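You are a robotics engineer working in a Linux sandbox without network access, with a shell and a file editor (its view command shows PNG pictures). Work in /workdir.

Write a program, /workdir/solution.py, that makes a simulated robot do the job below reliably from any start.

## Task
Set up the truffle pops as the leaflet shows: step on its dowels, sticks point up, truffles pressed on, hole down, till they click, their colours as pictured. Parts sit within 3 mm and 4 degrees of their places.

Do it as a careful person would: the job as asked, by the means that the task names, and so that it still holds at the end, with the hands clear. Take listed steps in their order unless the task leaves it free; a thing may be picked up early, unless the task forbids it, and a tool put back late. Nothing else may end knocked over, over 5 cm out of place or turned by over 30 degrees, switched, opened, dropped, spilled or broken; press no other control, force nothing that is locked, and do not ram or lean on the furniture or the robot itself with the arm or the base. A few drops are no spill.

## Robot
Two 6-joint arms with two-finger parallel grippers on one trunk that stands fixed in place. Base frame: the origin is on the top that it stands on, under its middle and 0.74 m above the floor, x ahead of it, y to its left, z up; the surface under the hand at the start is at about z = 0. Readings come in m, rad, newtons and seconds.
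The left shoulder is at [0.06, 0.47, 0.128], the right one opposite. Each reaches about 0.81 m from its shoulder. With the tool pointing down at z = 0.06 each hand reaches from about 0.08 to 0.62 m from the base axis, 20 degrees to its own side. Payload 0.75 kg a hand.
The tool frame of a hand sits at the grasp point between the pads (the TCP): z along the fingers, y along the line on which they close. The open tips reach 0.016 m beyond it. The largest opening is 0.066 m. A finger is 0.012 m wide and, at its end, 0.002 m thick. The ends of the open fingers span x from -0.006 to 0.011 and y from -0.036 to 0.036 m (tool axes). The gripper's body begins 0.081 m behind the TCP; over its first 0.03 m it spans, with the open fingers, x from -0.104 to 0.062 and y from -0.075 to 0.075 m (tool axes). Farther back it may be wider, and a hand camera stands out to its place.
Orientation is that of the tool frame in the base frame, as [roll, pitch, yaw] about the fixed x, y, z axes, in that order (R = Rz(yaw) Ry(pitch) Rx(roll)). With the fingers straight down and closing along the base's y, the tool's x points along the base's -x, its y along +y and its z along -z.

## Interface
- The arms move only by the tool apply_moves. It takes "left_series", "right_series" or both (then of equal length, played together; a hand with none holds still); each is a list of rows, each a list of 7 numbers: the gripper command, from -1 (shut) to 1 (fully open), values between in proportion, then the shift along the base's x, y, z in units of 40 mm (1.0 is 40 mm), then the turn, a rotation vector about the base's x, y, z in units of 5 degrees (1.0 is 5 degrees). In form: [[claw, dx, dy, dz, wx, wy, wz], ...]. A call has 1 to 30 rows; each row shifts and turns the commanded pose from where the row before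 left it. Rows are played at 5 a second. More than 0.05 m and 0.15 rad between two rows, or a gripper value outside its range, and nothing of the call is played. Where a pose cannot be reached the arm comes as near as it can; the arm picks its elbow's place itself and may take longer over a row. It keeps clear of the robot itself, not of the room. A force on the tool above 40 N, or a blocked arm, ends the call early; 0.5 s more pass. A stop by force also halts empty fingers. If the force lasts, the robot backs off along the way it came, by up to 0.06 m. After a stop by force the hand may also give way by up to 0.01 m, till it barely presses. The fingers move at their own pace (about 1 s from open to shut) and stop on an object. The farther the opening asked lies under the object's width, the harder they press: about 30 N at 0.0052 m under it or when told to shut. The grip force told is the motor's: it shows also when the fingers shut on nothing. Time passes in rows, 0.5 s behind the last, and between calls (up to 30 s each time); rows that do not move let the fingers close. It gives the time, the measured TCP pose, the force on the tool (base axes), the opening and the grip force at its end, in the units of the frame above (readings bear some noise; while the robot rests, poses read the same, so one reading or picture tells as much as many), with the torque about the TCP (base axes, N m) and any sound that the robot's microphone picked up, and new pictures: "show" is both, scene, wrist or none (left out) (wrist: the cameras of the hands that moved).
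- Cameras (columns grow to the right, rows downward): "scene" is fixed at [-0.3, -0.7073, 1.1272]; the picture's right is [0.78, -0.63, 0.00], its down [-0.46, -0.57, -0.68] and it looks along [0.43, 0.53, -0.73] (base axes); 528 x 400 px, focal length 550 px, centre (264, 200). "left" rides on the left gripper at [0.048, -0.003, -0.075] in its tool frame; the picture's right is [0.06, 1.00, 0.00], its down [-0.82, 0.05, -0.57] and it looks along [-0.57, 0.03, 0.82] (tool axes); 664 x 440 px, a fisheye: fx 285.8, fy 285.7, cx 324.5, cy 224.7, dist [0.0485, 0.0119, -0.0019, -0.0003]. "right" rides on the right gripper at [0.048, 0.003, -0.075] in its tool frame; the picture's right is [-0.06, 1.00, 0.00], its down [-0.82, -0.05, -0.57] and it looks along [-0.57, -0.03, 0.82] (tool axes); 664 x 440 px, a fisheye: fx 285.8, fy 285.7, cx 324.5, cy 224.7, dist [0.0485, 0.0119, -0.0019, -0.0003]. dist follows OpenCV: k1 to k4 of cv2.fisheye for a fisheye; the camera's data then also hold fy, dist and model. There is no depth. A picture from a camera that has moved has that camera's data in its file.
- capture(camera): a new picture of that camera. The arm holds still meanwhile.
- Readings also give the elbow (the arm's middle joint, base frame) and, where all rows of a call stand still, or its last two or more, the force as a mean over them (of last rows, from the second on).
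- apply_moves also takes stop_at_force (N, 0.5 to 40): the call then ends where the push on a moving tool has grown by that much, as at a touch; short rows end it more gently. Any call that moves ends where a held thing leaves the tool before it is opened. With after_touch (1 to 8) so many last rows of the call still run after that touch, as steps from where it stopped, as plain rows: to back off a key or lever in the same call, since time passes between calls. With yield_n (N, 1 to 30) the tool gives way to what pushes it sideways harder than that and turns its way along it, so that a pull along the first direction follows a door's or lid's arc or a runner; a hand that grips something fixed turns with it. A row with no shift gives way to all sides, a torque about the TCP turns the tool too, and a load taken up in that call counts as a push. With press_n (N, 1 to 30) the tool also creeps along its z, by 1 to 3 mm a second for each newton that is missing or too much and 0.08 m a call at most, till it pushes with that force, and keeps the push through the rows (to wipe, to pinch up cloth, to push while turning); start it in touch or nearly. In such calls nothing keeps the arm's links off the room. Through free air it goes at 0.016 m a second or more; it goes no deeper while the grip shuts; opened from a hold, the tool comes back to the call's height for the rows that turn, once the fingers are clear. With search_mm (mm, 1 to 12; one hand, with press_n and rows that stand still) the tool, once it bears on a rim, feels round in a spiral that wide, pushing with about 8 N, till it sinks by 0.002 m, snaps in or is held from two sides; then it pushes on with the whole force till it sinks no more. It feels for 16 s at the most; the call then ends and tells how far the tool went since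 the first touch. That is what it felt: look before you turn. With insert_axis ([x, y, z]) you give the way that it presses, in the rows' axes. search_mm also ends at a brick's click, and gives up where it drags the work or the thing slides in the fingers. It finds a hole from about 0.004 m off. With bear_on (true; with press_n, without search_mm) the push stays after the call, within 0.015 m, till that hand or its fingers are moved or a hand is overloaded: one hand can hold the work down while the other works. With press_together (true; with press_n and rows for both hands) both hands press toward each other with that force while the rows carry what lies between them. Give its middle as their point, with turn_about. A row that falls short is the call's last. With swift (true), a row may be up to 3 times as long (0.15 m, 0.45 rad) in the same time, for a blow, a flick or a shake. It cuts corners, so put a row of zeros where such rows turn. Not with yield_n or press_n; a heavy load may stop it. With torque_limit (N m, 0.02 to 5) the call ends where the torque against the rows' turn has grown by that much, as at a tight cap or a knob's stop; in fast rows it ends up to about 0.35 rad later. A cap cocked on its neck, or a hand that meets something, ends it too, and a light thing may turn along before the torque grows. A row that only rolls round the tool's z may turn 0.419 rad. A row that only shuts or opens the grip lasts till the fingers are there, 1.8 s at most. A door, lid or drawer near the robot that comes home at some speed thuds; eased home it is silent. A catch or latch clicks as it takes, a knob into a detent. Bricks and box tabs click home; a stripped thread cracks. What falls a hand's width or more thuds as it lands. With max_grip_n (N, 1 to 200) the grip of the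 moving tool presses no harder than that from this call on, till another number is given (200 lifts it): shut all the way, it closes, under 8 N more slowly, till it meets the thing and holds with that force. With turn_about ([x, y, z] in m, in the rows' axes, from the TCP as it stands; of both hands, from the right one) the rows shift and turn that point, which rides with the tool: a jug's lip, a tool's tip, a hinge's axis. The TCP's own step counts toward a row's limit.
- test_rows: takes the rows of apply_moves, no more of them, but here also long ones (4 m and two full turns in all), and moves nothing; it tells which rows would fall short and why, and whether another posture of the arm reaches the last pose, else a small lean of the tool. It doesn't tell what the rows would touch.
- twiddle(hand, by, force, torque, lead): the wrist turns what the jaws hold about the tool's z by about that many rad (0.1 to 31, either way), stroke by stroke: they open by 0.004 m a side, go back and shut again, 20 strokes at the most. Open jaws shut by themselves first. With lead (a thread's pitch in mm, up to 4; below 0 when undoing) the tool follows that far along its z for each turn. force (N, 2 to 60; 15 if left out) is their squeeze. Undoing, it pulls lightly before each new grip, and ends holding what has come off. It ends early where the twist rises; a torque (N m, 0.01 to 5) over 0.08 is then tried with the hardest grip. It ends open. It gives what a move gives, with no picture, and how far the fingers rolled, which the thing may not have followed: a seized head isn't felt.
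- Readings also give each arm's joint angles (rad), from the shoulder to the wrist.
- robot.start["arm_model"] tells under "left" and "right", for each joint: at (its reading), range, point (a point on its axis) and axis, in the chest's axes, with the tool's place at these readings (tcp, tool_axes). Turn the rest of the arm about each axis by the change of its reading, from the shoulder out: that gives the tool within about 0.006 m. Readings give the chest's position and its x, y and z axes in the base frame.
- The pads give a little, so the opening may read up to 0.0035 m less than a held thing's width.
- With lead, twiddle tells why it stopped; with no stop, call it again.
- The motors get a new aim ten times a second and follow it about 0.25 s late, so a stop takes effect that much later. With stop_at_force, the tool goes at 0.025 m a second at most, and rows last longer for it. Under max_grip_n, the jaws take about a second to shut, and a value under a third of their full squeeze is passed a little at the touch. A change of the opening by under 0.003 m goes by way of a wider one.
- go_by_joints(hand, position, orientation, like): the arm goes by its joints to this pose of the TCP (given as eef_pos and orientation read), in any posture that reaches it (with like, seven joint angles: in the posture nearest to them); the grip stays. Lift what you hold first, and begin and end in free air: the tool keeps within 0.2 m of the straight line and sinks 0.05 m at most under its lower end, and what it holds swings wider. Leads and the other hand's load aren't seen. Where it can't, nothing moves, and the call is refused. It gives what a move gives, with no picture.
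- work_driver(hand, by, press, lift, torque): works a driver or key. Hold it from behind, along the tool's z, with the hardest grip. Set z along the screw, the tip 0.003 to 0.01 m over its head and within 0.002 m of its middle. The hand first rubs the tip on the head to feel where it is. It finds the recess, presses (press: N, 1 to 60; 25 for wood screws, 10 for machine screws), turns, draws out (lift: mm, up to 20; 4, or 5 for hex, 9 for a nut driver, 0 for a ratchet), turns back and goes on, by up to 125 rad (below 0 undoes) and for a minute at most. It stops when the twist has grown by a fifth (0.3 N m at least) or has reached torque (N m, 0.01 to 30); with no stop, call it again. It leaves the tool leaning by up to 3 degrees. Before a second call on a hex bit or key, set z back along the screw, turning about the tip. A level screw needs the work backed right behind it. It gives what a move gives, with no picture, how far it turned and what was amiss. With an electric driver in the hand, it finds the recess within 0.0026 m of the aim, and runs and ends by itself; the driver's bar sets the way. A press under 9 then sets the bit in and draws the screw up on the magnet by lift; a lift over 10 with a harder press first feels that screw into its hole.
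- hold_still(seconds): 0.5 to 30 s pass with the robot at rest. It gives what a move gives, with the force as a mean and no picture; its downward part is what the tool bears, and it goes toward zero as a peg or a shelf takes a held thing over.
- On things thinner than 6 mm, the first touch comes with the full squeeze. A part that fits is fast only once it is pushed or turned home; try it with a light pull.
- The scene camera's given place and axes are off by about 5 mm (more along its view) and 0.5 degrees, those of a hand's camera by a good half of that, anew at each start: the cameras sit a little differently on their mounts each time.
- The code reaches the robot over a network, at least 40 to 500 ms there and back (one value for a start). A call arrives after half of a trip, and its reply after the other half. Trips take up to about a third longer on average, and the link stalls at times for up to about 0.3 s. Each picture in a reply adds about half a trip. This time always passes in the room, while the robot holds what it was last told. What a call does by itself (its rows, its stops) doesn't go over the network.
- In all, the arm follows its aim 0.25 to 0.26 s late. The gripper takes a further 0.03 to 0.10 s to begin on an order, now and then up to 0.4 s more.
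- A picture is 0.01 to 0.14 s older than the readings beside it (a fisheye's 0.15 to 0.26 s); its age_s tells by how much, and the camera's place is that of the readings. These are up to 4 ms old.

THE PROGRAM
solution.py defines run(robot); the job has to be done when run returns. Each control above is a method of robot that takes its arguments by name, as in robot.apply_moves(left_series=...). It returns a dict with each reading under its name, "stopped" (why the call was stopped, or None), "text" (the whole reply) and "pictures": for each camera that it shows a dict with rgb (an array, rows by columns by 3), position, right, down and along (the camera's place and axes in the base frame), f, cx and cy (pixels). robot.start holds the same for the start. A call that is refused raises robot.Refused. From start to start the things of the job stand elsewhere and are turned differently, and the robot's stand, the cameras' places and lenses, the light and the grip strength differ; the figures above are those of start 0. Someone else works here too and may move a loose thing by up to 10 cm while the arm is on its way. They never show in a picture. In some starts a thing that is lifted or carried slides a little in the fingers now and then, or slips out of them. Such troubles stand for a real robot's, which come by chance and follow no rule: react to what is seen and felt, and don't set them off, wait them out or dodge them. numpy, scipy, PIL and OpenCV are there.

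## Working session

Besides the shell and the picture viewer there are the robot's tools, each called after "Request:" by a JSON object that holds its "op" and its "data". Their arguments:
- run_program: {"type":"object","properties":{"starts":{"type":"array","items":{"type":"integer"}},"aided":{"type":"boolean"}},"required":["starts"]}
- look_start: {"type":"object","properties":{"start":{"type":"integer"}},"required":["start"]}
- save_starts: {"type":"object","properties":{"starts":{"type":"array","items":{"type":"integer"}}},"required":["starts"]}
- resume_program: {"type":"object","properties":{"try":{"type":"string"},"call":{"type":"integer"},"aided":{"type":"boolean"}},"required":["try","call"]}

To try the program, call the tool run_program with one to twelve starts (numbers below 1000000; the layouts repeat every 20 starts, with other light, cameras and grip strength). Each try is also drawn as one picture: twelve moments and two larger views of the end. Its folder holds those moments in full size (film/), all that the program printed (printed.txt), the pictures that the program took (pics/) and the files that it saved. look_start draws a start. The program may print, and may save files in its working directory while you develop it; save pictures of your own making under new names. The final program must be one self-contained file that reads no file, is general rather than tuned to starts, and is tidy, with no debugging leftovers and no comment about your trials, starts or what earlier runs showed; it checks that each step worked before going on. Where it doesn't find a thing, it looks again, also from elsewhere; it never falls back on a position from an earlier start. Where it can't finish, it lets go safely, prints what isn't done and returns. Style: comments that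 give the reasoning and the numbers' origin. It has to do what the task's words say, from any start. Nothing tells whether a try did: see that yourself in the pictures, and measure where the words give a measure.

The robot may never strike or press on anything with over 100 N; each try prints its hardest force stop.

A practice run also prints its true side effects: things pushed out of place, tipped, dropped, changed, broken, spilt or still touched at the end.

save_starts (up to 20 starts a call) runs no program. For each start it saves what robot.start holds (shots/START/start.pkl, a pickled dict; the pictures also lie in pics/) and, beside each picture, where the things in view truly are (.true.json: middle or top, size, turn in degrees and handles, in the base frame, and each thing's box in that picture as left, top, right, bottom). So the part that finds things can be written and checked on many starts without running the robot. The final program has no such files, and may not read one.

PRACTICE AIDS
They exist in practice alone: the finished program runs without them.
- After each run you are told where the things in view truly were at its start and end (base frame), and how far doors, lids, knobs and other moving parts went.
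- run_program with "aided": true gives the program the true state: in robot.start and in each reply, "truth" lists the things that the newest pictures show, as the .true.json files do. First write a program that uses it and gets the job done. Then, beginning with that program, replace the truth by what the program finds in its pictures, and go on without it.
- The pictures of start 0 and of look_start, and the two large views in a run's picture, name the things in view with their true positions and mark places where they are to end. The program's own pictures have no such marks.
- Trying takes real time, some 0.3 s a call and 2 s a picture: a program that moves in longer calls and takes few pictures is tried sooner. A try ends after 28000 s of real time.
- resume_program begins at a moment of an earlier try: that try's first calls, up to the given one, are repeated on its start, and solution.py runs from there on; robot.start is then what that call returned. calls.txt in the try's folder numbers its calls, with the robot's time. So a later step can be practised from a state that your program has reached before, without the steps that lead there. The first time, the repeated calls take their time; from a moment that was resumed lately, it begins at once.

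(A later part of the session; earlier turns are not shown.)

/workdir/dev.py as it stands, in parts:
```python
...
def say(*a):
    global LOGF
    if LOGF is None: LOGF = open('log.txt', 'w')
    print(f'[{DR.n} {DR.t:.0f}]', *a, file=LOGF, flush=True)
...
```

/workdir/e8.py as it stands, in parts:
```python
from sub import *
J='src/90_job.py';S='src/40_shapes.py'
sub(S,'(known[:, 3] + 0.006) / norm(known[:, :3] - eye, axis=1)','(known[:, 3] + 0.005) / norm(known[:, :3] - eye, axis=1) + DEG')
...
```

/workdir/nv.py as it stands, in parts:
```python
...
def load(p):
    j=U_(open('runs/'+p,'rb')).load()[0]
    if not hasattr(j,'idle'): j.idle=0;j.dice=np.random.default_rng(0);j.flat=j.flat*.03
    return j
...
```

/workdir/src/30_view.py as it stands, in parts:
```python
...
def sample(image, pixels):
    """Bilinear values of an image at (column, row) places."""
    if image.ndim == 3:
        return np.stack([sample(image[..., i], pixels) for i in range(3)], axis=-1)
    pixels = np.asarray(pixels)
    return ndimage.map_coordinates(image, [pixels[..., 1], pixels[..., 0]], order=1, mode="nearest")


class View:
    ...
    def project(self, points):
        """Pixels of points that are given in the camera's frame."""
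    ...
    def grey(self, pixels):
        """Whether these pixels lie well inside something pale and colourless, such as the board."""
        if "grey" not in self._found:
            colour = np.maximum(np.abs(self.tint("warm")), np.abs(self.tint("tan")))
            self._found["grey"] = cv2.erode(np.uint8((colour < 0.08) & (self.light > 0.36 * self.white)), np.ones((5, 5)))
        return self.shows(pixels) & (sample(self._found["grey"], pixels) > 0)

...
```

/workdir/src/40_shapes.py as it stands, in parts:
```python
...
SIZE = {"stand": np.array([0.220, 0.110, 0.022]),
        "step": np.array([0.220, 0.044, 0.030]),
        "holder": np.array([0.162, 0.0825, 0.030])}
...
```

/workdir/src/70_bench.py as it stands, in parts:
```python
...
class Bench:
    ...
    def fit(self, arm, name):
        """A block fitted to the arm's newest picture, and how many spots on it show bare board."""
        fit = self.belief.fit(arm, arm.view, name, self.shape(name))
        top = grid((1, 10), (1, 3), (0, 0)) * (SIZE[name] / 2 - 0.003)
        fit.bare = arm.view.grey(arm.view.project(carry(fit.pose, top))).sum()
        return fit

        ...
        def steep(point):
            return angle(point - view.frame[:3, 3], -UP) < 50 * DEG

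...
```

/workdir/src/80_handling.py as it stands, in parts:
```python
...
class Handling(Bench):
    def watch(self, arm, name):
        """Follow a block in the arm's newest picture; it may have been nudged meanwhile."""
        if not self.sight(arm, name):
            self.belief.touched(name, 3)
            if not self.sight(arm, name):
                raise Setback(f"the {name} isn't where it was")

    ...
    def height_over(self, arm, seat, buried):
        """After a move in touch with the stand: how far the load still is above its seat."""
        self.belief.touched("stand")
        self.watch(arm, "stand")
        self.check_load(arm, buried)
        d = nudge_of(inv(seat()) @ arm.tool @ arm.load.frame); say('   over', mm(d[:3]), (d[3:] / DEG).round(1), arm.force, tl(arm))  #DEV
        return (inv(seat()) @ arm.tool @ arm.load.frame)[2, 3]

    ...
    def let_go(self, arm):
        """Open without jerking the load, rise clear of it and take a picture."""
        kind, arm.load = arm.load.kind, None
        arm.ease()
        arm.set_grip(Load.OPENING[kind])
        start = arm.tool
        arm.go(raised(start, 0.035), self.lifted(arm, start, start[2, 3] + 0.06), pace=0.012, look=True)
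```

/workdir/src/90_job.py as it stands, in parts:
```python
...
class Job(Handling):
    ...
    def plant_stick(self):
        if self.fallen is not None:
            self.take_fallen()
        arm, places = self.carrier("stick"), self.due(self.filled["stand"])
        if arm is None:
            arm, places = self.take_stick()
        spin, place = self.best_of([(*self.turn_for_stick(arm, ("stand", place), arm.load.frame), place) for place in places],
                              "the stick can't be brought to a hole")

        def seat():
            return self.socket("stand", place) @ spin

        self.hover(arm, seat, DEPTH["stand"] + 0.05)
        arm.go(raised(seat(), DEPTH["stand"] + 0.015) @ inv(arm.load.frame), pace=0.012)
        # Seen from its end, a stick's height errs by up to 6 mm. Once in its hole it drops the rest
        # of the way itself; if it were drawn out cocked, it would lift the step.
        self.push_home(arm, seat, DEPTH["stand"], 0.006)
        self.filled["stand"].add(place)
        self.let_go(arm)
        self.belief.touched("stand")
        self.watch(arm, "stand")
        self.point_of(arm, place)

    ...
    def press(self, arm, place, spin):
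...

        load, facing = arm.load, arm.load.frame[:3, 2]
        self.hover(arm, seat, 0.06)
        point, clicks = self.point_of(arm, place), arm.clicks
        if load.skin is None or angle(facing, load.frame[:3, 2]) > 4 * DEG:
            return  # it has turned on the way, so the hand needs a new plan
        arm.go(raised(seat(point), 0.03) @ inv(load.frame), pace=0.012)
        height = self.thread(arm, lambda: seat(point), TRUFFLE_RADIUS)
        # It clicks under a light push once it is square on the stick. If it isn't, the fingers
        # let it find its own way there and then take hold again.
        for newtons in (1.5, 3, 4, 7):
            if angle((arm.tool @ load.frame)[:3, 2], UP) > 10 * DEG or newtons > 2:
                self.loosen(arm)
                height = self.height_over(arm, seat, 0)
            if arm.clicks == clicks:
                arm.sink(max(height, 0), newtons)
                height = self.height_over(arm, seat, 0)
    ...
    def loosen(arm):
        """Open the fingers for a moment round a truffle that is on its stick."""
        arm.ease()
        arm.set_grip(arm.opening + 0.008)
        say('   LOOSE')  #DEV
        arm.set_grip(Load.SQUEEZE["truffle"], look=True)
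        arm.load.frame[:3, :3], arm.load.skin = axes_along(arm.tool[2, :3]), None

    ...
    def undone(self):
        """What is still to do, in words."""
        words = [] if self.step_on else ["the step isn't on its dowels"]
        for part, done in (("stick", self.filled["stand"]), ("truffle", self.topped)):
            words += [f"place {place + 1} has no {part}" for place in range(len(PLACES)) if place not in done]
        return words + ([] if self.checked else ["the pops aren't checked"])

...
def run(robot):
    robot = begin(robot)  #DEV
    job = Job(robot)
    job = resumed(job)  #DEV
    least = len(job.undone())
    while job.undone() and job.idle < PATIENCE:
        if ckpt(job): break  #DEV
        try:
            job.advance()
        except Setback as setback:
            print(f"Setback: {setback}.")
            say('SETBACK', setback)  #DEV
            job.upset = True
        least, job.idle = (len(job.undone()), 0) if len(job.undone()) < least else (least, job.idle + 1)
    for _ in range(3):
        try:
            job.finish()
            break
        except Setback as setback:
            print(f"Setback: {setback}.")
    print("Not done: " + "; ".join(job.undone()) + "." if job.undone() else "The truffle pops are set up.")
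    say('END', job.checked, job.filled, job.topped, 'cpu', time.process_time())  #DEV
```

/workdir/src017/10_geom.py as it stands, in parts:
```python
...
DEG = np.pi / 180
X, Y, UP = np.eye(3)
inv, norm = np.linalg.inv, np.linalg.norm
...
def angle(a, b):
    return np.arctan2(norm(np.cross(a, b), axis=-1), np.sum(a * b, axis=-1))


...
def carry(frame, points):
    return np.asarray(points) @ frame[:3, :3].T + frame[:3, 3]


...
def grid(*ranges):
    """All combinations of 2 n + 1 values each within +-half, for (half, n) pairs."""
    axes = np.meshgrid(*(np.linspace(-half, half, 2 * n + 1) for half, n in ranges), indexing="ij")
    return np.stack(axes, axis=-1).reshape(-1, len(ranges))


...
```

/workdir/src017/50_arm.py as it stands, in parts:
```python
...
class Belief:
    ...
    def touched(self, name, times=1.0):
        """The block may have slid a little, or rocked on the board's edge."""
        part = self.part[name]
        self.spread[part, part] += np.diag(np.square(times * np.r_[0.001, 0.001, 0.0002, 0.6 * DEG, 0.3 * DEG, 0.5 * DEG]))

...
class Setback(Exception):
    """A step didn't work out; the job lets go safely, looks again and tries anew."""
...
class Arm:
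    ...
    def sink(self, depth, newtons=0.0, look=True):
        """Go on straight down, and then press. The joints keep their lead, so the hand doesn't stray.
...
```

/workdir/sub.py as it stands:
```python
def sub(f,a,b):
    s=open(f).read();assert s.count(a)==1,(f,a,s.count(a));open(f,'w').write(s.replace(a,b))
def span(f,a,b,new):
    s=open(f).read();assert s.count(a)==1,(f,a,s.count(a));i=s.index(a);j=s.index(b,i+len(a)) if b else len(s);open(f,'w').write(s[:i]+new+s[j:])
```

```bash
cd /workdir && cat > e.py <<'EOF'
from sub import *
f='src/90_job.py'
span(f,'''        # It clicks under a light push once''','''        self.belief.touched("stand")
        self.watch(arm, "stand")
        say('   POP\'''','''        # Most click under a light push, once they are square on the stick. If one doesn't, the
        # fingers let it find its own way there and take hold afresh; then the pushes add up to 16 N.
        for newtons, afresh in ((1.5, False), (3, True), (4, True), (4, False), (4, False), (4, False)):
            tilt = angle((arm.tool @ load.frame)[:3, 2], UP)
            deep = height < 0.009 * np.cos(tilt)  # on the very point, it would fall off when let go
            if not deep and (tilt > 10 * DEG or newtons > 3):
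                raise Setback("the truffle is stuck on the point")
            if deep and (tilt > 10 * DEG or afresh):
                self.loosen(arm)
                height = self.height_over(arm, seat, 0)
            if arm.clicks == clicks:
                arm.sink(max(height, 0), newtons)
                height = self.height_over(arm, seat, 0)
            if arm.clicks > clicks:
                break
            if height < -0.004:
                raise Setback("the truffle has gone down beside the stick")
        self.topped.add(place)  # even without a click: if it were pulled off now, the stick would come too
        self.let_go(arm)
        self.silent = self.silent - {place} if arm.clicks > clicks else self.silent | {place}
''')
sub(f,'''        self.upset = self.stray = False  # after a setback; after a truffle has fallen
''','''        self.upset = self.stray = False  # after a setback; after a truffle has fallen
        self.silent = set()  # places whose truffle wasn't heard to click
''')
sub(f,'''    print("Not done: " + "; ".join(job.undone()) + "." if job.undone() else "The truffle pops are set up.")
''','''    flaws = job.undone() + [f"the truffle at place {place + 1} didn't click" for place in sorted(job.silent)]
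    print("Not done: " + "; ".join(flaws) + "." if flaws else "The truffle pops are set up.")
''')
f='src/70_bench.py'
sub(f,'''        fit.bare = arm.view.grey(arm.view.project(carry(fit.pose, top))).sum()
''','''        pixels = arm.view.project(carry(fit.pose, top))
        glare = sample(arm.view.raw.max(axis=2), pixels) >= 250  # which bleaches wood, too
        fit.bare = np.sum(arm.view.grey(pixels) * np.where(glare, 0.25, 1))
''')
sub(f,'''            on_block = any(np.all(np.abs(carry(inv(frame), by_size)[:2]) < SIZE[name][:2] / 2 + 0.005)
                           for name, frame in self.blocks.items())
            if steep(middle) and middle[0] < self.panel[0] + 0.02 and (not on_block or ball.cover > 0.7):
                middle = by_size if on_block else middle
''','''            doubtful = (on_block(by_size) or on_block(middle)) and ball.cover < 0.7  # wood is much like almond
            if steep(middle) and middle[0] < self.panel[0] + 0.02 and not doubtful:
                middle = by_size if on_block(by_size) else middle
''')
sub(f,'''        patch = grid((0.008, 1), (0.008, 1), (0, 0))
''','''        def on_block(point):
            return any(np.all(np.abs(carry(inv(frame), point)[:2]) < SIZE[name][:2] / 2 + 0.005)
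                       for name, frame in self.blocks.items())

        patch = grid((0.008, 1), (0.008, 1), (0, 0))
''')
EOF
python3 e.py && cat src/10_geom.py src/20_chain.py src/30_view.py
```

```text
import itertools

import cv2
import numpy as np
from scipy import ndimage
from scipy.spatial import KDTree
from scipy.spatial.transform import Rotation

# ---------------------------------------------------------------------------
# Geometry. Lengths are in m and poses are 4 x 4 matrices.
# ---------------------------------------------------------------------------

DEG = np.pi / 180
X, Y, UP = np.eye(3)
inv, norm = np.linalg.inv, np.linalg.norm


def unit(v):
    return v / (norm(v, axis=-1, keepdims=True) + 1e-12)


def turn(vector):
    """Rotation matrix of a rotation vector."""
    return cv2.Rodrigues(np.asarray(vector, float))[0]


def turn_of(matrix):
    """Rotation vector of a rotation matrix."""
    return Rotation.from_matrix(matrix).as_rotvec()


def turn_between(a, b):
    """The least rotation that takes direction a to direction b."""
    return turn(unit(np.cross(a, b)) * angle(a, b))


def angle(a, b):
    return np.arctan2(norm(np.cross(a, b), axis=-1), np.sum(a * b, axis=-1))


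def pose(point=(0, 0, 0), axes=None):
    result = np.eye(4)
    result[:3, 3] = point
    if axes is not None:
        result[:3, :3] = axes
    return result


def nudge(six):
    """The pose made of a shift and a rotation vector."""
    return pose(six[:3], turn(six[3:]))


def nudge_of(frame):
    return np.r_[frame[:3, 3], turn_of(frame[:3, :3])]


def carry(frame, points):
    return np.asarray(points) @ frame[:3, :3].T + frame[:3, 3]


def raised(frame, height):
    return pose(UP * height) @ frame


def at_height(frame, z):
    return raised(frame, z - frame[2, 3])


def heading(vector):
    return np.arctan2(vector[1], vector[0])


def level(azimuth):
    return np.array([np.cos(azimuth), np.sin(azimuth), 0.0])


def tool_axes(azimuth, lean):
    """Fingers down, then swung by `lean` toward `azimuth`; they close along a level line."""
    return turn(UP * azimuth) @ turn(Y * (np.pi - lean))


def axes_along(z):
    """Axes with this z; their x stands square on Y where it can."""
    x = unit(np.cross(Y if abs(z[1]) < 0.9 else UP, z))
    return np.c_[x, np.cross(z, x), z]


def spun(by):
    return pose(axes=turn(UP * by))


def crossing(points, ways):
    """The point that is nearest to all of some lines."""
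    squares = np.eye(3) - np.einsum("ni,nj->nij", ways, ways)
    return np.linalg.lstsq(squares.sum(axis=0), np.einsum("nij,nj->i", squares, points), rcond=None)[0]


def grid(*ranges):
    """All combinations of 2 n + 1 values each within +-half, for (half, n) pairs."""
    axes = np.meshgrid(*(np.linspace(-half, half, 2 * n + 1) for half, n in ranges), indexing="ij")
    return np.stack(axes, axis=-1).reshape(-1, len(ranges))


def circle(count):
    angles = np.arange(count) * 2 * np.pi / count
    return np.c_[np.cos(angles), np.sin(angles)]


# ---------------------------------------------------------------------------
# An arm's joints
# ---------------------------------------------------------------------------


class Chain:
    """Waist, shoulder, elbow and a three-joint wrist, with the lengths of the arm model."""

    FLANGE = turn(Y * np.pi / 2)  # the fingers point along the last link
    BEND = 2.1  # the wrist's end at 2.2 rad, less its error

    def __init__(self, model, chest):
        points = np.array(model["point"]) + chest
        self.shoulder = points[1]
        self.upper, self.fore = norm(points[3] - points[1]), norm(points[5] - points[3])
        self.hand = norm(np.add(model["tcp"], chest) - points[5])

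    def forward(self, joints):
        """The tool's pose, and its shift and turn for each rad of each joint."""
        axes, point, hinges, places = np.eye(3), self.shoulder, [], []
        links = (0, self.upper, self.fore, 0, 0, self.hand)
        for value, hinge, link in zip(joints, (UP, Y, Y, X, Y, X), links):
            hinges.append(axes @ hinge)
            places.append(point)
            axes = axes @ turn(hinge * value)
            point = point + axes[:, 0] * link
        jacobian = np.c_[np.cross(hinges, point - np.array(places)), hinges].T
        return pose(point, axes @ self.FLANGE), jacobian

    def to_wrist(self, tool):
        return tool[:3, 3] - self.hand * tool[:3, 2] - self.shoulder

    def joints(self, tool):
        """The joint angles for a pose, elbow up and wrist bent downward."""
        wrist = self.to_wrist(tool)
        cosine = (wrist @ wrist - self.upper ** 2 - self.fore ** 2) / (2 * self.upper * self.fore)
        waist, elbow = heading(wrist), np.arccos(np.clip(cosine, -1, 1))
        lift = -np.arctan2(wrist[2], norm(wrist[:2]))
        lift -= np.arctan2(self.fore * np.sin(elbow), self.upper + self.fore * np.cos(elbow))
        rest = (turn(UP * waist) @ turn(Y * (lift + elbow))).T @ tool[:3, :3] @ self.FLANGE.T
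        return np.array([waist, lift, elbow, np.arctan2(rest[1, 0], -rest[2, 0]),
                         np.arccos(np.clip(rest[0, 0], -1, 1)), np.arctan2(rest[0, 1], rest[0, 2])])

    def swing(self, start, end):
        """Poses some 3 cm apart on the way between two, when each joint turns evenly."""
        first, last = self.joints(start), self.joints(end)
        count = int(np.abs((last - first) / [0.06, 0.06, 0.08, 0.1, 0.1, 0.1]).max()) + 2
        return [self.forward(joints)[0] for joints in np.linspace(first, last, count)]

    def spare(self, tool):
        """How far a pose lies inside the arm's range, in m; a joint's rad counts as 0.1 m.

        A straight elbow or wrist is left out too: there a tiny shift needs a big joint move.
        So are a hand close to its own upper arm and an elbow that swings out sideways past its
        shoulder, where a wall may stand.
        """
        waist, lift, elbow, roll, bend, spin = self.joints(tool)
        stretch = self.upper + self.fore - 0.012 - norm(self.to_wrist(tool))
        outward = self.upper * np.cos(lift) * np.sin(waist) * np.sign(self.shoulder[1])
        return min(stretch, 0.035 - outward, norm(self.to_wrist(tool)[:2]) - 0.14,
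                   0.1 * min(2.6 - elbow, 1.7 - abs(roll), bend - 0.3, self.BEND - bend, 2.9 - abs(spin)))

# ---------------------------------------------------------------------------
# Pictures
# ---------------------------------------------------------------------------


def sample(image, pixels):
    """Bilinear values of an image at (column, row) places."""
    if image.ndim == 3:
        return np.stack([sample(image[..., i], pixels) for i in range(3)], axis=-1)
    pixels = np.asarray(pixels)
    return ndimage.map_coordinates(image, [pixels[..., 1], pixels[..., 0]], order=1, mode="nearest")


class View:
    """One picture with its lens, and the edges and holes found in it."""

    def __init__(self, picture, cast=None):
        self.focal = np.array([picture["f"], picture.get("fy", picture["f"])])
        self.centre = np.array([picture["cx"], picture["cy"]])
        self.dist = picture.get("dist")
        axes = np.c_[picture["right"], picture["down"], picture["along"]]
        self.frame = pose(picture["position"], turn(turn_of(axes)))
        self.raw = np.asarray(picture["rgb"])
        self.size = np.array(self.raw.shape[1::-1])
        self.cast, self.white = self._balance(cast)
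        self.rgb = self.raw.astype(np.float32) / np.exp(self.cast)
        self.soft = cv2.GaussianBlur(self.rgb, (0, 0), 1.1)
        self.light = self.soft.mean(axis=2)
        red, green, blue = np.moveaxis(self.soft, 2, 0)
        # Colour differences are nil on board, tray, counter and their shadows. Being linear in
        # the pixel values, they keep an edge in place however blurred the picture is.
        self.shade = {"blue": (green + blue) / 2 - red, "wood": red - blue, "tan": green - blue,
                      "warm": red - (green + blue) / 2, "dark": -self.light}
        self._found = {}

    def _balance(self, cast):
        """The colour cast, unless known, and the level of white: board, counter and wall are grey."""
        pixels = cv2.blur(self.raw.astype(np.float32), (5, 5))[::4, ::4].reshape(-1, 3) + 1
        pixels = pixels[(pixels.min(axis=1) > 50) & (pixels.max(axis=1) < 250)]
        tint = np.log(pixels / pixels[:, 1:2])
        if cast is None:
            cast = np.zeros(3, np.float32)
            for spread in (0.25, 0.08, 0.08, 0.08):
                grey = np.abs(tint - cast).max(axis=1) < spread
                cast = np.median(tint[grey], axis=0) if grey.any() else cast
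        grey = np.abs(tint - cast).max(axis=1) < 0.08
        return cast, np.percentile(pixels[grey if grey.sum() > 500 else slice(None), 1], 85)

    def _bent(self, theta):
        return 1 + sum(k * theta ** (2 * i + 2) for i, k in enumerate(self.dist))

    def project(self, points):
        """Pixels of points that are given in the camera's frame."""
        points = np.asarray(points, float)
        if self.dist is None:
            return points[..., :2] / np.maximum(points[..., 2:], 1e-6) * self.focal + self.centre
        theta = np.arctan2(norm(points[..., :2], axis=-1), points[..., 2])[..., None]
        theta = np.minimum(theta, 1.5)
        return unit(points[..., :2]) * theta * self._bent(theta) * self.focal + self.centre

    def rays(self, pixels):
        """Unit rays of pixels, in the camera's frame."""
        flat = (np.asarray(pixels, float) - self.centre) / self.focal
        radius = norm(flat, axis=-1, keepdims=True)
        theta = np.arctan(radius)
        if self.dist is not None:
            for _ in range(8):
                theta = radius / self._bent(theta)
        return np.concatenate([unit(flat) * np.sin(theta), np.cos(theta)], axis=-1)

    def pixels(self, points):
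        """Pixels of points that are given in the base frame."""
        return self.project(carry(inv(self.frame), points))

    def shows(self, pixels, margin=3):
        inside = np.all((pixels >= margin) & (pixels < self.size - margin), axis=-1)
        return inside & (norm(pixels - self.centre, axis=-1) < 325 - margin)  # the fisheye's rim

    def clear(self, pixels):
        """Whether these pixels lie in the picture and off the black fingers."""
        if "fingers" not in self._found:
            black = cv2.erode(np.uint8(self.soft.max(axis=2) < 0.24 * self.white), np.ones((13, 13)))
            self._found["fingers"] = cv2.dilate(black, np.ones((25, 25)))
        return self.shows(pixels, 8) & (sample(self._found["fingers"], pixels) == 0)

    def tint(self, kind):
        """A colour difference as a share of the brightness."""
        if ("tint", kind) not in self._found:
            self._found["tint", kind] = self.shade[kind] / (self.light + 10)
        return self._found["tint", kind]

    def grey(self, pixels):
        """Whether these pixels lie well inside something pale and colourless, such as the board."""
        if "grey" not in self._found:
            colour = np.maximum(np.abs(self.tint("warm")), np.abs(self.tint("tan")))
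            self._found["grey"] = cv2.erode(np.uint8((colour < 0.08) & (self.light > 0.36 * self.white)), np.ones((5, 5)))
        return self.shows(pixels) & (sample(self._found["grey"], pixels) > 0)

    def roughness(self):
        """How fast the brightness changes, as a share of white for each pixel."""
        return np.hypot(*np.gradient(self.light)) / self.white

    def edges(self, kind):
        """Subpixel outline points of one kind of thing: their rays, and the way to its inside."""
        if kind not in self._found:
            slope = np.dstack([cv2.Sobel(self.shade[kind], -1, 1, 0),
                               cv2.Sobel(self.shade[kind], -1, 0, 1)]) / 8
            steep = np.hypot(slope[..., 0], slope[..., 1])
            rows, columns = np.nonzero(steep > (4.0 if kind == "dark" else 1.8))  # over the grain
            places, inward = np.c_[columns, rows].astype(float), unit(slope[rows, columns])
            before, here, after = (sample(steep, places + k * inward) for k in (-1, 0, 1))
            crest = (here > before) & (here >= after) & self.shows(places, 5)
            shift = 0.5 * (before - after) / np.minimum(before - 2 * here + after, -1e-6)
            places, inward = (places + inward * shift[:, None])[crest], inward[crest]
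            inner, outer = places + 3 * inward, places - 4 * inward
            if kind == "dark":
                keep = sample(self.light, inner) < 0.4 * self.white
            else:
                # An edge against something black is a finger's outline, not the thing's. Only
                # truffles are seen against the deep shadow under the hand.
                keep = sample(self.light, outer) > (0.08 if kind == "warm" else 0.25) * self.white
                keep &= sample(self.tint(kind), inner) > 0.12
                outside = sample(self.tint(kind), outer)
                keep &= np.abs(outside) < 0.09 if kind == "blue" else outside < 0.16
            rays = self.rays(places[keep])
            self._found[kind] = rays, unit(self.rays((places + inward)[keep]) - rays)
        return self._found[kind]

    def holes(self):
        """Rays to the dark spots that have blue all round them."""
        if "holes" not in self._found:
            green = cv2.GaussianBlur(self.rgb[..., 1], (0, 0), 0.7)
            depth = 1 - green / (cv2.morphologyEx(green, cv2.MORPH_CLOSE, np.ones((45, 45))) + 1)
            _, _, boxes, middles = cv2.connectedComponentsWithStats((depth > 0.4).astype(np.uint8))
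            spots = []
            for (left, top, width, height, area), middle in zip(boxes[1:], middles[1:]):
                half = np.array([width, height]) / 2
                ring = middle + circle(16) * np.maximum(half + 4, 1.7 * half)  # beyond the chamfer
                if area < 4 or half.max() > 25 or not self.shows(ring, 1).all():
                    continue
                if sample(self.tint("blue"), ring).min() < 0.1 or sample(depth, ring).max() > 0.3:
                    continue
                if sample(self.tint("blue"), middle + circle(16) * half).min() < -0.05:
                    continue  # the shaded side of a dowel
                rows, columns = np.mgrid[top - 3:top + height + 3, left - 3:left + width + 3]
                grid = np.c_[columns.ravel(), rows.ravel()]
                darkness = 1 - sample(green, grid) / np.median(sample(green, ring))
                weight = np.clip(darkness - 0.15, 1e-6, 0.25)
                spots.append(weight @ grid / weight.sum())
            self._found["holes"] = self.rays(np.reshape(spots, (-1, 2)))
        return self._found["holes"]


class Fit:
    """The pose of a shape before a camera, refined from a guess against edges and holes.

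    `shape(eye)` gives the outline as seen from `eye` in the shape's own frame: a dict from kind
    of edge to line segments, and the middles of its holes. `spread` is the guess's covariance.
    """

    EDGE_WEIGHT = 0.5   # per pixel: neighbouring edge points err alike, so each counts little
    HOLE_WEIGHT = 2.5

    def __init__(self, view, shape, guess, spread, reach):
        self.view, self.guess = view, guess
        prior = inv(spread)
        self.change = np.zeros(6)
        gates = [reach]
        while gates[-1] > 1.5:
            gates.append(max(1.5, gates[-1] * 0.65))
        for gate in gates + [1.5]:
            misses, weight = self._match(shape, gate)
            for _ in range(2):
                miss = misses(self.change)
                slope = np.stack([misses(self.change + d) - miss for d in np.eye(6) * 1e-6], 1) * 1e6
                trust = (weight * 1.5 / gate) ** 2 / (1 + (miss / (0.4 * gate)) ** 2)
                stiffness = prior + slope.T @ (slope * trust[:, None])
                self.change -= np.linalg.solve(stiffness, prior @ self.change + slope.T @ (trust * miss))
        self.pose = guess @ nudge(self.change)
        self.spread = inv(stiffness)
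        self.surprise = float(np.sqrt(self.change @ prior @ self.change))

    def _match(self, shape, gate):
        """Pair what is seen with the shape's nearest parts, up to `gate` pixels away."""
        focal = self.view.focal[0]
        frame = self.guess @ nudge(self.change)
        outlines, holes = shape(inv(frame)[:3, 3])
        lines = []
        for kind, segments in outlines.items():
            if len(segments) == 0:
                continue
            rays, inward = self.view.edges(kind)
            start, end = np.moveaxis(unit(carry(frame, segments)), 1, 0)
            normals = unit(np.cross(start, end))
            alongside = (rays @ np.cross(normals, start).T > 0.006) & (rays @ np.cross(end, normals).T > 0.006)
            gap = np.where(alongside & (inward @ normals.T > 0.9), np.abs(rays @ normals.T) * focal, np.inf)
            near = gap.min(axis=1) < gate
            lines.append((rays[near], segments, gap.argmin(axis=1)[near]))
        spots = self.view.holes() if len(holes) else np.zeros((0, 3))
        holes = np.reshape(holes, (-1, 3))[:len(spots) and None]
        if len(spots):
            gap = norm(unit(carry(frame, holes))[:, None] - spots, axis=2) * focal
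            nearest = gap.argmin(axis=1)
            near = (gap.min(axis=1) < gate + 1) & (gap.argmin(axis=0)[nearest] == np.arange(len(holes)))
            holes, spots = holes[near], spots[nearest[near]]
        self.support = np.concatenate([np.bincount(which, minlength=len(s)) for _, s, which in lines])
        self.edge_count, self.hole_count = int(self.support.sum()), len(holes)

        def misses(change):
            moved = self.guess @ nudge(change)
            parts = []
            for rays, segments, which in lines:
                ends = carry(moved, segments)
                parts.append(np.sum(rays * unit(np.cross(ends[:, 0], ends[:, 1]))[which], axis=1))
            return np.concatenate(parts + [(unit(carry(moved, holes)) - spots).ravel()]) * focal

        return misses, np.repeat([self.EDGE_WEIGHT, self.HOLE_WEIGHT], [self.edge_count, 3 * len(holes)])


def facing(segments, eye, inside):
    """Order each segment's ends so that the point `inside` lies on its normal's side."""
    segments = np.array(segments, float)
    wrong = np.cross(segments[:, 0] - eye, segments[:, 1] - eye) @ (inside - eye) < 0
    segments[wrong] = segments[wrong, ::-1]
    return segments


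def block_bounds(size, top=(0, 0, 0)):
    return np.array([[-0.5, -0.5, -1], [0.5, 0.5, 0]]) * size + top


def block_outline(bounds, eye):
    """The edges of a block between a face that is seen and one that isn't."""
    seen = [eye < bounds[0], eye > bounds[1]]
    segments = []
    for axis, side_b, side_c in itertools.product(range(3), (0, 1), (0, 1)):
        b, c = (axis + 1) % 3, (axis + 2) % 3
        if seen[side_b][b] != seen[side_c][c]:
            ends = bounds.copy()
            ends[:, b], ends[:, c] = bounds[side_b, b], bounds[side_c, c]
            segments.append(ends)
    return facing(segments or [bounds], eye, bounds.mean(axis=0))


def beside(segments, bounds, eye):
    """Those pieces of the segments that are seen neither behind nor against a block."""
    cuts = [np.linspace(start, end, int(norm(end - start) / 0.02) + 2) for start, end in segments]
    pieces = np.concatenate([np.stack([points[:-1], points[1:]], axis=1) for points in cuts])
    passes = (bounds[:, None] - eye) / (pieces.mean(axis=1) - eye + 1e-9)
    return pieces[passes.min(axis=0).max(axis=1) > passes.max(axis=0).min(axis=1) + 1e-3]


def rod_outline(start, end, radius, eye):
    """The two long edges of a round rod."""
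    ends = np.array([start, end])
    side = radius * unit(np.cross(ends[1] - ends[0], eye - ends[0]))
    return facing([ends + side, ends - side], eye, ends.mean(axis=0))
```

```bash
cd /workdir && cat src/40_shapes.py
```

```text
# ---------------------------------------------------------------------------
# The parts. Sizes are those of the kit, measured with the hand cameras. A block's frame lies
# in the middle of its top, x along its length.
# ---------------------------------------------------------------------------

BOARD_Z = 0.014                          # top of the white board on the counter
SIZE = {"stand": np.array([0.220, 0.110, 0.022]),
        "step": np.array([0.220, 0.044, 0.030]),
        "holder": np.array([0.162, 0.0825, 0.030])}
TOP_Z = {"stand": 0.040, "step": 0.044, "holder": 0.044}
COLOUR = {"stand": "blue", "step": "blue", "holder": "wood"}
COLUMNS = (-0.081, -0.027, 0.027, 0.081)  # the stick holes of both rows
DOWELS = (-0.054, 0.054)
ROW_Y = 0.029                            # dowels on the +y side, the lower holes opposite
DOWEL_HEIGHT = 0.014
STEP_SEAT = pose([0, ROW_Y, SIZE["step"][2]])
BORE_RADIUS = 0.00275
MOUTH = 0.0008                           # a hole looks dark from under its chamfer on
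STICK_LENGTH, STICK_RADIUS, POINT_RADIUS = 0.100, 0.0025, 0.001
DEPTH = {"stand": 0.018, "holder": 0.024}  # of their holes
TRUFFLE_RADIUS = 0.0163
THROAT_RADIUS = 0.0140                   # its hole looks dark from this near its middle on
# The eight places in the stand's frame, as the leaflet reads: the step's row, then the lower.
PLACES = np.array([[x, ROW_Y, SIZE["step"][2]] for x in COLUMNS] + [[x, -ROW_Y, 0] for x in COLUMNS])
SLOTS = np.array([[x, y, 0] for y in (-0.025, 0.025) for x in (-0.063, -0.021, 0.021, 0.063)])
HOLES = {"stand": PLACES, "holder": SLOTS}
STEP_HOLES = np.array([[x, 0, -MOUTH] for x in COLUMNS + DOWELS])


def step_shape(eye):
    return {"blue": block_outline(block_bounds(SIZE["step"]), eye)}, STEP_HOLES


def sticks_outline(mouths, length, eye):
    return [edge for mouth in mouths for edge in rod_outline(mouth, mouth + UP * length, STICK_RADIUS, eye)]


def stand_shape(step_on, step_above, filled):
    base, step = block_bounds(SIZE["stand"]), block_bounds(SIZE["step"], STEP_SEAT[:3, 3])

    def shape(eye):
        outline = block_outline(base, eye)
        holes = [PLACES[i] - UP * MOUTH for i in range(0 if step_on else 4, 8) if i not in filled]
        if step_on:
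            outline = np.concatenate([beside(outline, step, eye), beside(block_outline(step, eye), base, eye)])
            holes += list(carry(STEP_SEAT, STEP_HOLES[4:]))
        elif step_above:  # the step's own edge would be taken for the one that it hides
            outline = outline[outline[:, :, 1].min(axis=1) < 0]
        # The sticks lean in these loose holes, so only their lowest part counts.
        return {"blue": outline, "wood": np.array(sticks_outline(PLACES[list(filled)], 0.012, eye))}, holes
    return shape


def holder_shape(filled):
    def shape(eye):
        outline = block_outline(block_bounds(SIZE["holder"]), eye)
        return {"wood": np.array([*outline, *sticks_outline(SLOTS[list(filled)], 0.068, eye)])}, []
    return shape


def fingers_shape(opening):
    """Three edges of each finger: its end, its far inner edge and its near outer edge."""
    corners = np.array([[4.8, 0, 16], [-4.8, 0, 16], [-25.2, 5.6, -40], [4.85, 1.55, 16], [12.95, 19.6, -25]])

    def shape(eye):
        fingers = [(corners / 1000 + Y * opening / 2) * [1, side, 1] for side in (-1, 1)]
        edges = [facing(f[[[0, 1], [1, 2], [3, 4]]], eye, f.mean(axis=0)) for f in fingers]
        return {"dark": np.concatenate(edges)}, []
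    return shape


def find_block(view, name, taken=None):
    """Where a block of this size and colour best fits the picture, to about a centimetre.

    The picture is laid out on the plane of the block's top, and a rectangle that wants the
    colour inside and none round it is tried at each place and turn. `taken` is the stand's pose
    when the step, which has the same colour, is sought. Gives the pose, or None.
    """
    cell = 0.005
    x, y = np.meshgrid(np.arange(-0.02, 0.64, cell), np.arange(-0.6, 0.6, cell), indexing="ij")
    points = np.dstack([x, y, np.full_like(x, TOP_Z[name] - 0.008)])
    pixels = view.pixels(points)
    coloured = sample(view.tint(COLOUR[name]), pixels) > (0.13 if COLOUR[name] == "blue" else 0.4)
    # The black robot and the pops may hide it: they have no vote.
    grey = (sample(view.light, pixels) > 0.3 * view.white) & (sample(view.tint("warm"), pixels) < 0.12)
    votes = np.where(coloured, 1.0, -1.0 * grey) * view.shows(pixels)
    if taken is not None:
        on_stand = np.abs(carry(inv(taken), points)[..., :2]) < SIZE["stand"][:2] / 2 + 0.01
        votes[on_stand.all(axis=2)] = -1
    u, v = np.mgrid[-28:29, -28:29] * cell
    best, found = 0.35, None
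    for yaw in np.arange(0, 180, 4) * DEG:
        beyond = np.maximum(np.abs(u * np.cos(yaw) + v * np.sin(yaw)) - SIZE[name][0] / 2,
                            np.abs(v * np.cos(yaw) - u * np.sin(yaw)) - SIZE[name][1] / 2)
        inside, around = 1.0 * (beyond < 0), 1.0 * ((beyond > 0.005) & (beyond < 0.025))
        score = cv2.filter2D(votes, -1, inside) - 0.5 * cv2.filter2D(np.maximum(votes, 0), -1, around)
        score = cv2.GaussianBlur(score, (0, 0), 1) / inside.sum()
        if score.max() > best:
            best, at = score.max(), np.unravel_index(score.argmax(), score.shape)
            found = pose([x[at], y[at], TOP_Z[name]], turn(UP * yaw))
    return found


def held_step(view, frame):
    """The pose of a step in the fingers, near the one that it had (camera frame).

    Between the pads it can only slide and pitch. Its outline is lost against the stand, which has
    the same colour, so its dark stick holes are sought first, and only edges near that find count.
    """
    brightness = np.log(view.soft[..., 1] + 5)
    coarse, fine = ((0.018, 12), (0.012, 8), (0.4, 10)), ((0.002, 4), (0.002, 4), (0.05, 5))
    for ranges, blur in ((coarse, 0.0018), (fine, 0.0007)):
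        tried = grid(*ranges)
        axes = frame[:3, :3] @ Rotation.from_rotvec(tried[:, 2:] * Y).as_matrix()
        origins = carry(frame, tried[:, :2] @ [X, UP])
        rims = (STEP_HOLES[:4, None] + circle(8) @ [X, Y] * (BORE_RADIUS + by) for by in (-blur, blur))
        inner, outer = (view.project(origins[:, None] + rim.reshape(-1, 3) @ axes.transpose(0, 2, 1)) for rim in rims)
        contrast = np.tanh((sample(brightness, outer) - sample(brightness, inner)) / 0.5) * view.shows(outer)
        score = contrast.reshape(-1, 4, 2, 4).min(axis=2).mean(axis=(1, 2))  # opposite sides must both show it
        best = np.argmax(score - 0.075 * norm(tried / [0.01, 0.01, 0.2], axis=1))
        frame = pose(origins[best], axes[best])
    return Fit(view, step_shape, frame, np.diag(np.square([0.0015, 0.0001, 0.0015, 0.001, 0.02, 0.001])), 7).pose


def stick_match(view, frame, feet, ways, buried=0.0, shaded=False):
    """The contrast, up to 1, at the sides, the point and the foot of sticks that are tried out.

    Feet and directions are given in `frame`, which itself is given in the camera's. Between the
    fingers the point is `shaded`, and shows by its darkness more than by its colour.
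    """
    feet, ways = carry(frame, feet), ways @ frame[:3, :3].T
    side = unit(np.cross(ways, feet))
    tips, near = feet + ways * STICK_LENGTH, np.cross(ways, side)
    colour = view.tint("tan")
    at_point = colour - 0.5 * np.log(view.light + 5) if shaded else colour

    def contrast(image, points, outward):
        step = outward * norm(points, axis=-1, keepdims=True) * 1.3 / view.focal[0]
        inner, outer = (sample(image, view.project(points + k * step)) for k in (-1, 1))
        return np.tanh((inner - outer) / 0.3) * view.shows(view.project(points))

    def flanks(image, lengths):
        radii = np.interp(lengths, [0.092, STICK_LENGTH], [STICK_RADIUS, POINT_RADIUS])[:, None]
        axis = feet[:, None] + ways[:, None] * lengths[:, None]
        return sum(contrast(image, axis + radii * s[:, None], s[:, None]).mean(axis=1) for s in (side, -side)) / 2

    # From above, the point's far rim and the foot's near rim end the outline. The foot may be
    # seen against a black hole, into which a mere share of colour would spread.
    point = np.minimum(contrast(at_point, tips - near * POINT_RADIUS, unit(np.cross(tips, side))),
                       flanks(at_point, np.array([0.095, 0.097, 0.099])))
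    foot = contrast(view.shade["tan"] / (0.4 * view.white), feet + near * STICK_RADIUS, unit(np.cross(side, feet)))
    return flanks(colour, np.linspace(buried + 0.005, 0.090, 11)), point, foot


class Stick:
    """A stick's pose fitted near a guess (camera frame; origin at the foot, z to the point).

    It may have swung about the place `pivot` above its foot. `ranges` are those of grid: the
    lean toward x and y, and the slide along itself. `shift` is one more, along x.
    """

    def __init__(self, view, guess, pivot, ranges, buried=0.0, shaded=False, shift=(0, 0)):
        tried = grid(*ranges, shift)
        ways = unit(np.c_[tried[:, :2], np.ones(len(tried))])
        feet = UP * pivot + ways * (tried[:, 2:3] - pivot) + X * tried[:, 3:]
        sides, point, foot = stick_match(view, guess, feet, ways, buried, shaded)
        oddness = norm(tried / [0.1, 0.1, 0.01, 0.01], axis=1)
        best = np.argmax(sides + 0.4 * point + (0 if buried else 0.4 * foot) - 0.04 * oddness)
        self.pose = guess @ pose(feet[best], turn_between(UP, ways[best]))
        self.sides = sides[best]
        self.point, self.foot = point[best], foot[best]  #DEV


def find_stick(view, known):
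    """A fallen stick in a picture, apart from the `known` beads: (rays to its ends, taper) or None.

    It is a thin line of wood, either on another colour or paler than the holder. The taper is
    above 0 where the second end is the narrower.
    """
    cell, eye = 0.001, view.frame[:3, 3]
    corner = np.r_[eye[:2] - 0.3, 0.03]
    pixels = view.pixels(corner + cell * np.dstack([*np.meshgrid(range(600), range(600)), np.zeros((600, 600))]))
    wood, pale = (cv2.morphologyEx(sample(image, pixels), cv2.MORPH_TOPHAT, cv2.getStructuringElement(cv2.MORPH_ELLIPSE, (13, 13)))
                  for image in (view.tint("wood"), np.log(view.light + 10)))
    ridge = np.maximum(wood / 0.5, pale / 0.3) * (sample(view.tint("tan"), pixels) > 0.15) * view.shows(pixels)
    ridge *= sample(view.light, pixels) > 0.2 * view.white
    others, widths = unit(known[:, :3] - eye), (known[:, 3] + 0.005) / norm(known[:, :3] - eye, axis=1) + DEG
    band = grid((130, 130), (5, 10)).reshape(261, 21, 2)
    best, found = 25, None
    lines = cv2.HoughLinesP(np.uint8(ridge > 0.5), 1, DEG, 35, minLineLength=50, maxLineGap=12)
    for ends in np.reshape([] if lines is None else lines, (-1, 2, 2)).astype(float):
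        for _ in range(3):  # onto its middle line, and out to its ends
            way = unit(ends[1] - ends[0])
            cells = ends.mean(axis=0) + band @ [way, [-way[1], way[0]]]
            strip = sample(ridge, cells)
            total = np.cumsum(np.minimum(strip[:, 8:13].max(axis=1), 0.7) - 0.42)
            last = np.argmax(total - np.minimum.accumulate(total))
            first = np.argmin(total[:last + 1])
            weight = np.minimum(strip[first:last + 2], 1) ** 2 + 1e-9
            aside = np.polyfit(range(len(weight)), weight @ band[0, :, 1] / weight.sum(axis=1), 1, w=weight.sum(axis=1))
            ends = cells[[first, last], 10] + np.outer(np.polyval(aside, [0, last - first]), [-way[1], way[0]])
        rays = unit(corner + cell * np.c_[np.linspace(*ends, 20), np.zeros(20)] - eye)
        unexplained = np.mean(np.all(angle(rays[:, None], others) > widths, axis=1))
        if 55 < last - first < 160 and (total[last] - total[first]) / 0.28 * unexplained > best:
            width = np.sum(strip[first + 1:last + 1], axis=1)
            best = (total[last] - total[first]) / 0.28 * unexplained
            found = rays[[0, -1]], np.log(width[:5].sum() / width[9:18].sum() * width[-18:-9].sum() / width[-5:].sum())
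    view.ridge, view.best = ridge, best  #DEV
    return found


def flavour_of(rgb):
    """Name a colour by where its green lies between its red and blue, whatever the light."""
    red, green, blue = rgb
    hue = (red - green) / max(red - blue, 1.0)
    return "almond" if hue < 0.56 else "cocoa" if hue < 1.02 else "raspberry"


class Ball:
    """A truffle's outline fitted near a guess (camera frame): its middle, cover and flavour."""

    def __init__(self, view, guess, reach):
        rays, inward = view.edges("warm")
        way, radius = unit(guess), np.arcsin(min(0.9, TRUFFLE_RADIUS / norm(guess)))
        near = angle(rays, way) < radius + 2 * reach / view.focal[0]
        rays, inward = rays[near], inward[near]
        self.middle, self.cover, self.support, self.flavour = guess, 0.0, 0, None
        for gate in np.geomspace(reach, 0.8 + 5 * radius, 7) / view.focal[0]:
            toward = unit(way - rays * (rays @ way)[:, None])
            miss = angle(rays, way) - radius
            good = (np.abs(miss) < gate) & (np.sum(toward * inward, axis=1) > 0.85)
            if good.sum() < 10:
                return
            slope = np.c_[toward, -np.ones(len(rays))][good]
            change = np.linalg.solve(slope.T @ slope + np.diag([0.1, 0.1, 0.1, 2.0])
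                                     + 1e3 * np.outer(np.r_[way, 0], np.r_[way, 0]), -slope.T @ miss[good])
            way, radius = unit(way + change[:3]), max(radius + change[3], 0.005)
        self.middle = way * TRUFFLE_RADIUS / np.sin(radius)
        self.cover = len(np.unique(np.floor(heading(toward[good].T) / (15 * DEG)))) / 24
        exact = np.abs(angle(rays, way) - radius) < 1 / view.focal[0]
        self.support = np.sum(exact & (np.sum(toward * inward, axis=1) > 0.98)) / radius
        disc = np.concatenate([circle(12) * share for share in (0.25, 0.5, 0.7)])
        disc = view.project(way) + disc * radius * view.focal
        warm = np.maximum(sample(view.tint("warm"), disc), sample(view.tint("wood"), disc)) > 0.12  # glare pales almond
        if warm.mean() > 0.6:
            self.flavour = flavour_of(np.median(sample(view.soft, disc)[warm], axis=0))

    def hole(self, view):
        """The way that its hole faces, in the camera's frame, or None if it isn't on this side.

        A hole is about half as bright as all of a ring round it. The almond's flecks are
        lighter, and a finger in front of the truffle would darken the ring too.
        """
        red = cv2.GaussianBlur(view.rgb[..., 0], (0, 0), 0.0007 * view.focal[0] / norm(self.middle))
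        flat = grid((0.9, 45), (0.9, 45))
        flat = flat[norm(flat, axis=1) < 0.9]
        ways = np.c_[flat, -np.sqrt(1 - np.sum(flat ** 2, axis=1))] @ turn_between(UP, self.middle).T
        across = unit(np.cross(ways, X))

        def ring(radius, opening):
            rim = circle(12) @ np.stack([across, np.cross(ways, across)], axis=1)
            points = ways[:, None] * np.cos(opening * DEG) + rim * np.sin(opening * DEG)
            return sample(red, view.project(self.middle + radius * points))

        core, around = ring(THROAT_RADIUS, 6).mean(axis=1), ring(0.0148, 24)
        share = (core + 2) / (around.min(axis=1) + 2)
        best = share.argmin()
        self.darkness = share[best]  #DEV
        if share[best] > 0.72:
            return None
        weight = np.maximum(0.6 * core[best] + 0.4 * around[best].min() - core, 0)
        return unit((weight * (angle(ways, ways[best]) < 20 * DEG)) @ ways)


class Skin:
    """The flecks on the near side of a held truffle, which tell how it turns in the fingers."""

    CELLS = 45  # to a radius: about the picture's own grain

    def __init__(self, view, frame):
        self.frame, self.axes = frame.copy(), turn_between(UP, frame[:3, 3])
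        flat = grid((1, self.CELLS), (1, self.CELLS)).reshape(2 * self.CELLS + 1, -1, 2)
        self.ways = np.dstack([flat, -np.sqrt(np.maximum(1 - np.sum(flat ** 2, axis=2), 0))])
        pixels = view.project(frame[:3, 3] + TRUFFLE_RADIUS * self.ways @ self.axes.T)
        inside = 1.0 * (norm(flat / [0.75, 0.86], axis=2) < 1)  # clear of the fingers
        flecks = np.log(sample(view.rgb.sum(axis=2), pixels) + 15) * inside

        def blurred(image, by):
            return cv2.GaussianBlur(image, (0, 0), by) / (cv2.GaussianBlur(inside, (0, 0), by) + 1e-6) * inside

        flecks = blurred(flecks, 1.3)  # without the grain
        for _ in range(2):  # and without the shading
            flecks -= blurred(flecks, 3.6)
        self.flecks = np.tanh(flecks / (4 * np.median(np.abs(flecks[inside > 0]))))

    def axes_in(self, later):
        """The truffle's axes when it shows the later skin, or None if no turn gives that."""
        near = (self.ways[..., 2] < -0.6) & (self.flecks != 0)
        best = np.eye(3)
        for half, count, spacing in ((36, 12, 7), (3, 6, 2)):
            ways, flecks = self.ways[near][::spacing], self.flecks[near][::spacing]
            tried = Rotation.from_rotvec(grid((half, count), (half, count), (half / 2, count // 2)) * DEG).as_matrix() @ best
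            cells = np.rint((tried[:, :2] @ ways.T + 1) * self.CELLS).astype(int)
            match = unit(later.flecks[cells[:, 0], cells[:, 1]]) @ unit(flecks)
            best = tried[match.argmax()]
        self.match = match.max()  #DEV
        if match.max() < 0.3:  # unrelated skins come up to this by chance
            return None
        return later.axes @ best @ self.axes.T @ self.frame[:3, :3]


def find_truffles(view, height=0.027):
    """The truffles lying in a picture, as (middle in the base frame, Ball)."""
    rays, inward = view.edges("warm")
    eye, axes = view.frame[:3, 3], view.frame[:3, :3]
    ways = rays
    for _ in range(2):  # each edge point votes for a middle one radius inward
        distance = (eye[2] - height) / np.maximum(-ways @ axes[2], 0.05)
        ways = unit(rays + inward * (TRUFFLE_RADIUS / distance)[:, None])
    votes = (ways * distance[:, None])[distance < 0.55]
    found = []
    while len(votes):
        tree = KDTree(votes)
        rim = 2 * np.pi * TRUFFLE_RADIUS * view.focal[0] / norm(votes, axis=1)
        share = tree.query_ball_point(votes, 0.005, return_length=True) / rim
        if share.max() < 0.25:
            break
        guess = votes[share.argmax()]
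        votes = votes[norm(votes - guess, axis=1) > 0.015]
        ball = Ball(view, guess, 5)
        middle = carry(view.frame, ball.middle)
        # Its size tells its distance: a printed one or a dowel would hang in the air or be buried.
        if ball.flavour and ball.cover > 0.45 and abs(middle[2] - height) < 0.018 + 0.07 * eye[2]:
            way = unit(middle - eye)
            found.append((eye + way * (height - eye[2]) / way[2], ball))
    return found


def find_rims(view, middle):
    """Points on the tray's rim or the board's edge, from the middle of a truffle that lies near.

    Only sharp edges that run straight for 4 cm count, which shadows don't, and these are carried
    on where the truffle or the fingers hide them.
    """
    eye = view.frame[:3, 3]
    patch = grid((0.035, 28), (0.06, 24), (0, 0)).reshape(57, 49, 3) - UP * 0.005  # at the rim's height
    beyond = patch.copy()  # an edge that seems to pass under the truffle is only seen aslant
    beyond[..., 0] = np.copysign(np.maximum(np.abs(patch[..., 0]), 0.015), patch[..., 0])
    rims = []
    for axes in (turn(UP * yaw) for yaw in np.arange(0, 180, 4) * DEG):
        pixels = view.pixels(middle + patch @ axes)
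        seen = angle(middle + patch @ axes - eye, middle - eye) > 1.2 * TRUFFLE_RADIUS / norm(middle - eye)
        seen &= view.clear(pixels)
        slope = np.gradient(np.log(sample(view.light, pixels) + 10), axis=0)
        slope -= ndimage.median_filter(slope, size=(9, 1))  # without the soft shading
        votes, count = (ndimage.uniform_filter1d(image, 17, mode="constant")
                        for image in (np.clip(slope / 0.03, -1, 1) * seen, 1.0 * seen))
        rims.append(beyond[ndimage.maximum_filter1d((np.abs(votes) > 0.85 * count) & (count > 0.65), 17)] @ axes)
    return np.unique(np.round(np.concatenate(rims) / 0.002), axis=0) * 0.002


def read_leaflet(view):
    """The eight flavours in the panel FROM ABOVE and the panel's middle, or None.

    That panel is the one blue patch that encloses eight coloured discs. It shows the step's
    row on top, so its left to right is the stand's x.
    """
    blue = (view.tint("blue") > 0.09).astype(np.uint8)
    for outline in cv2.findContours(blue, cv2.RETR_EXTERNAL, cv2.CHAIN_APPROX_SIMPLE)[0]:
        hull = cv2.convexHull(outline)
        area = cv2.contourArea(hull)
        if area < 600:
            continue
        panel = cv2.fillConvexPoly(np.zeros_like(blue), hull, 1)
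        _, labels, boxes, middles = cv2.connectedComponentsWithStats(panel * (view.tint("warm") > 0.1))
        discs = np.array([i for i in range(1, len(boxes)) if boxes[i, cv2.CC_STAT_AREA] > area / 120])
        if len(discs) != 8:
            continue
        rays = view.rays(middles[discs]) @ view.frame[:3, :3].T
        left, high = rays[:, 1] / rays[:, 0], rays[:, 2] / rays[:, 0]
        order = np.concatenate([row[np.argsort(-left[row])] for row in np.argsort(-high).reshape(2, 4)])
        seen = np.c_[left, high][order]
        mapping = cv2.findHomography(seen, PLACES[:, :2].copy())[0]
        if mapping is None or np.abs(cv2.perspectiveTransform(seen[None], mapping) - PLACES[:, :2]).max() > 0.004:
            continue
        core = circle(8) * np.sqrt(area) * 0.03
        ahead = 0.067 / (seen[::4, 0] - seen[3::4, 0]).mean()  # a printed row is 67 mm long
        return ([flavour_of(sample(view.soft, middles[i] + core).mean(axis=0)) for i in discs[order]],
                view.frame[:3, 3] + ahead * np.r_[1, seen.mean(axis=0)])
    return None
```

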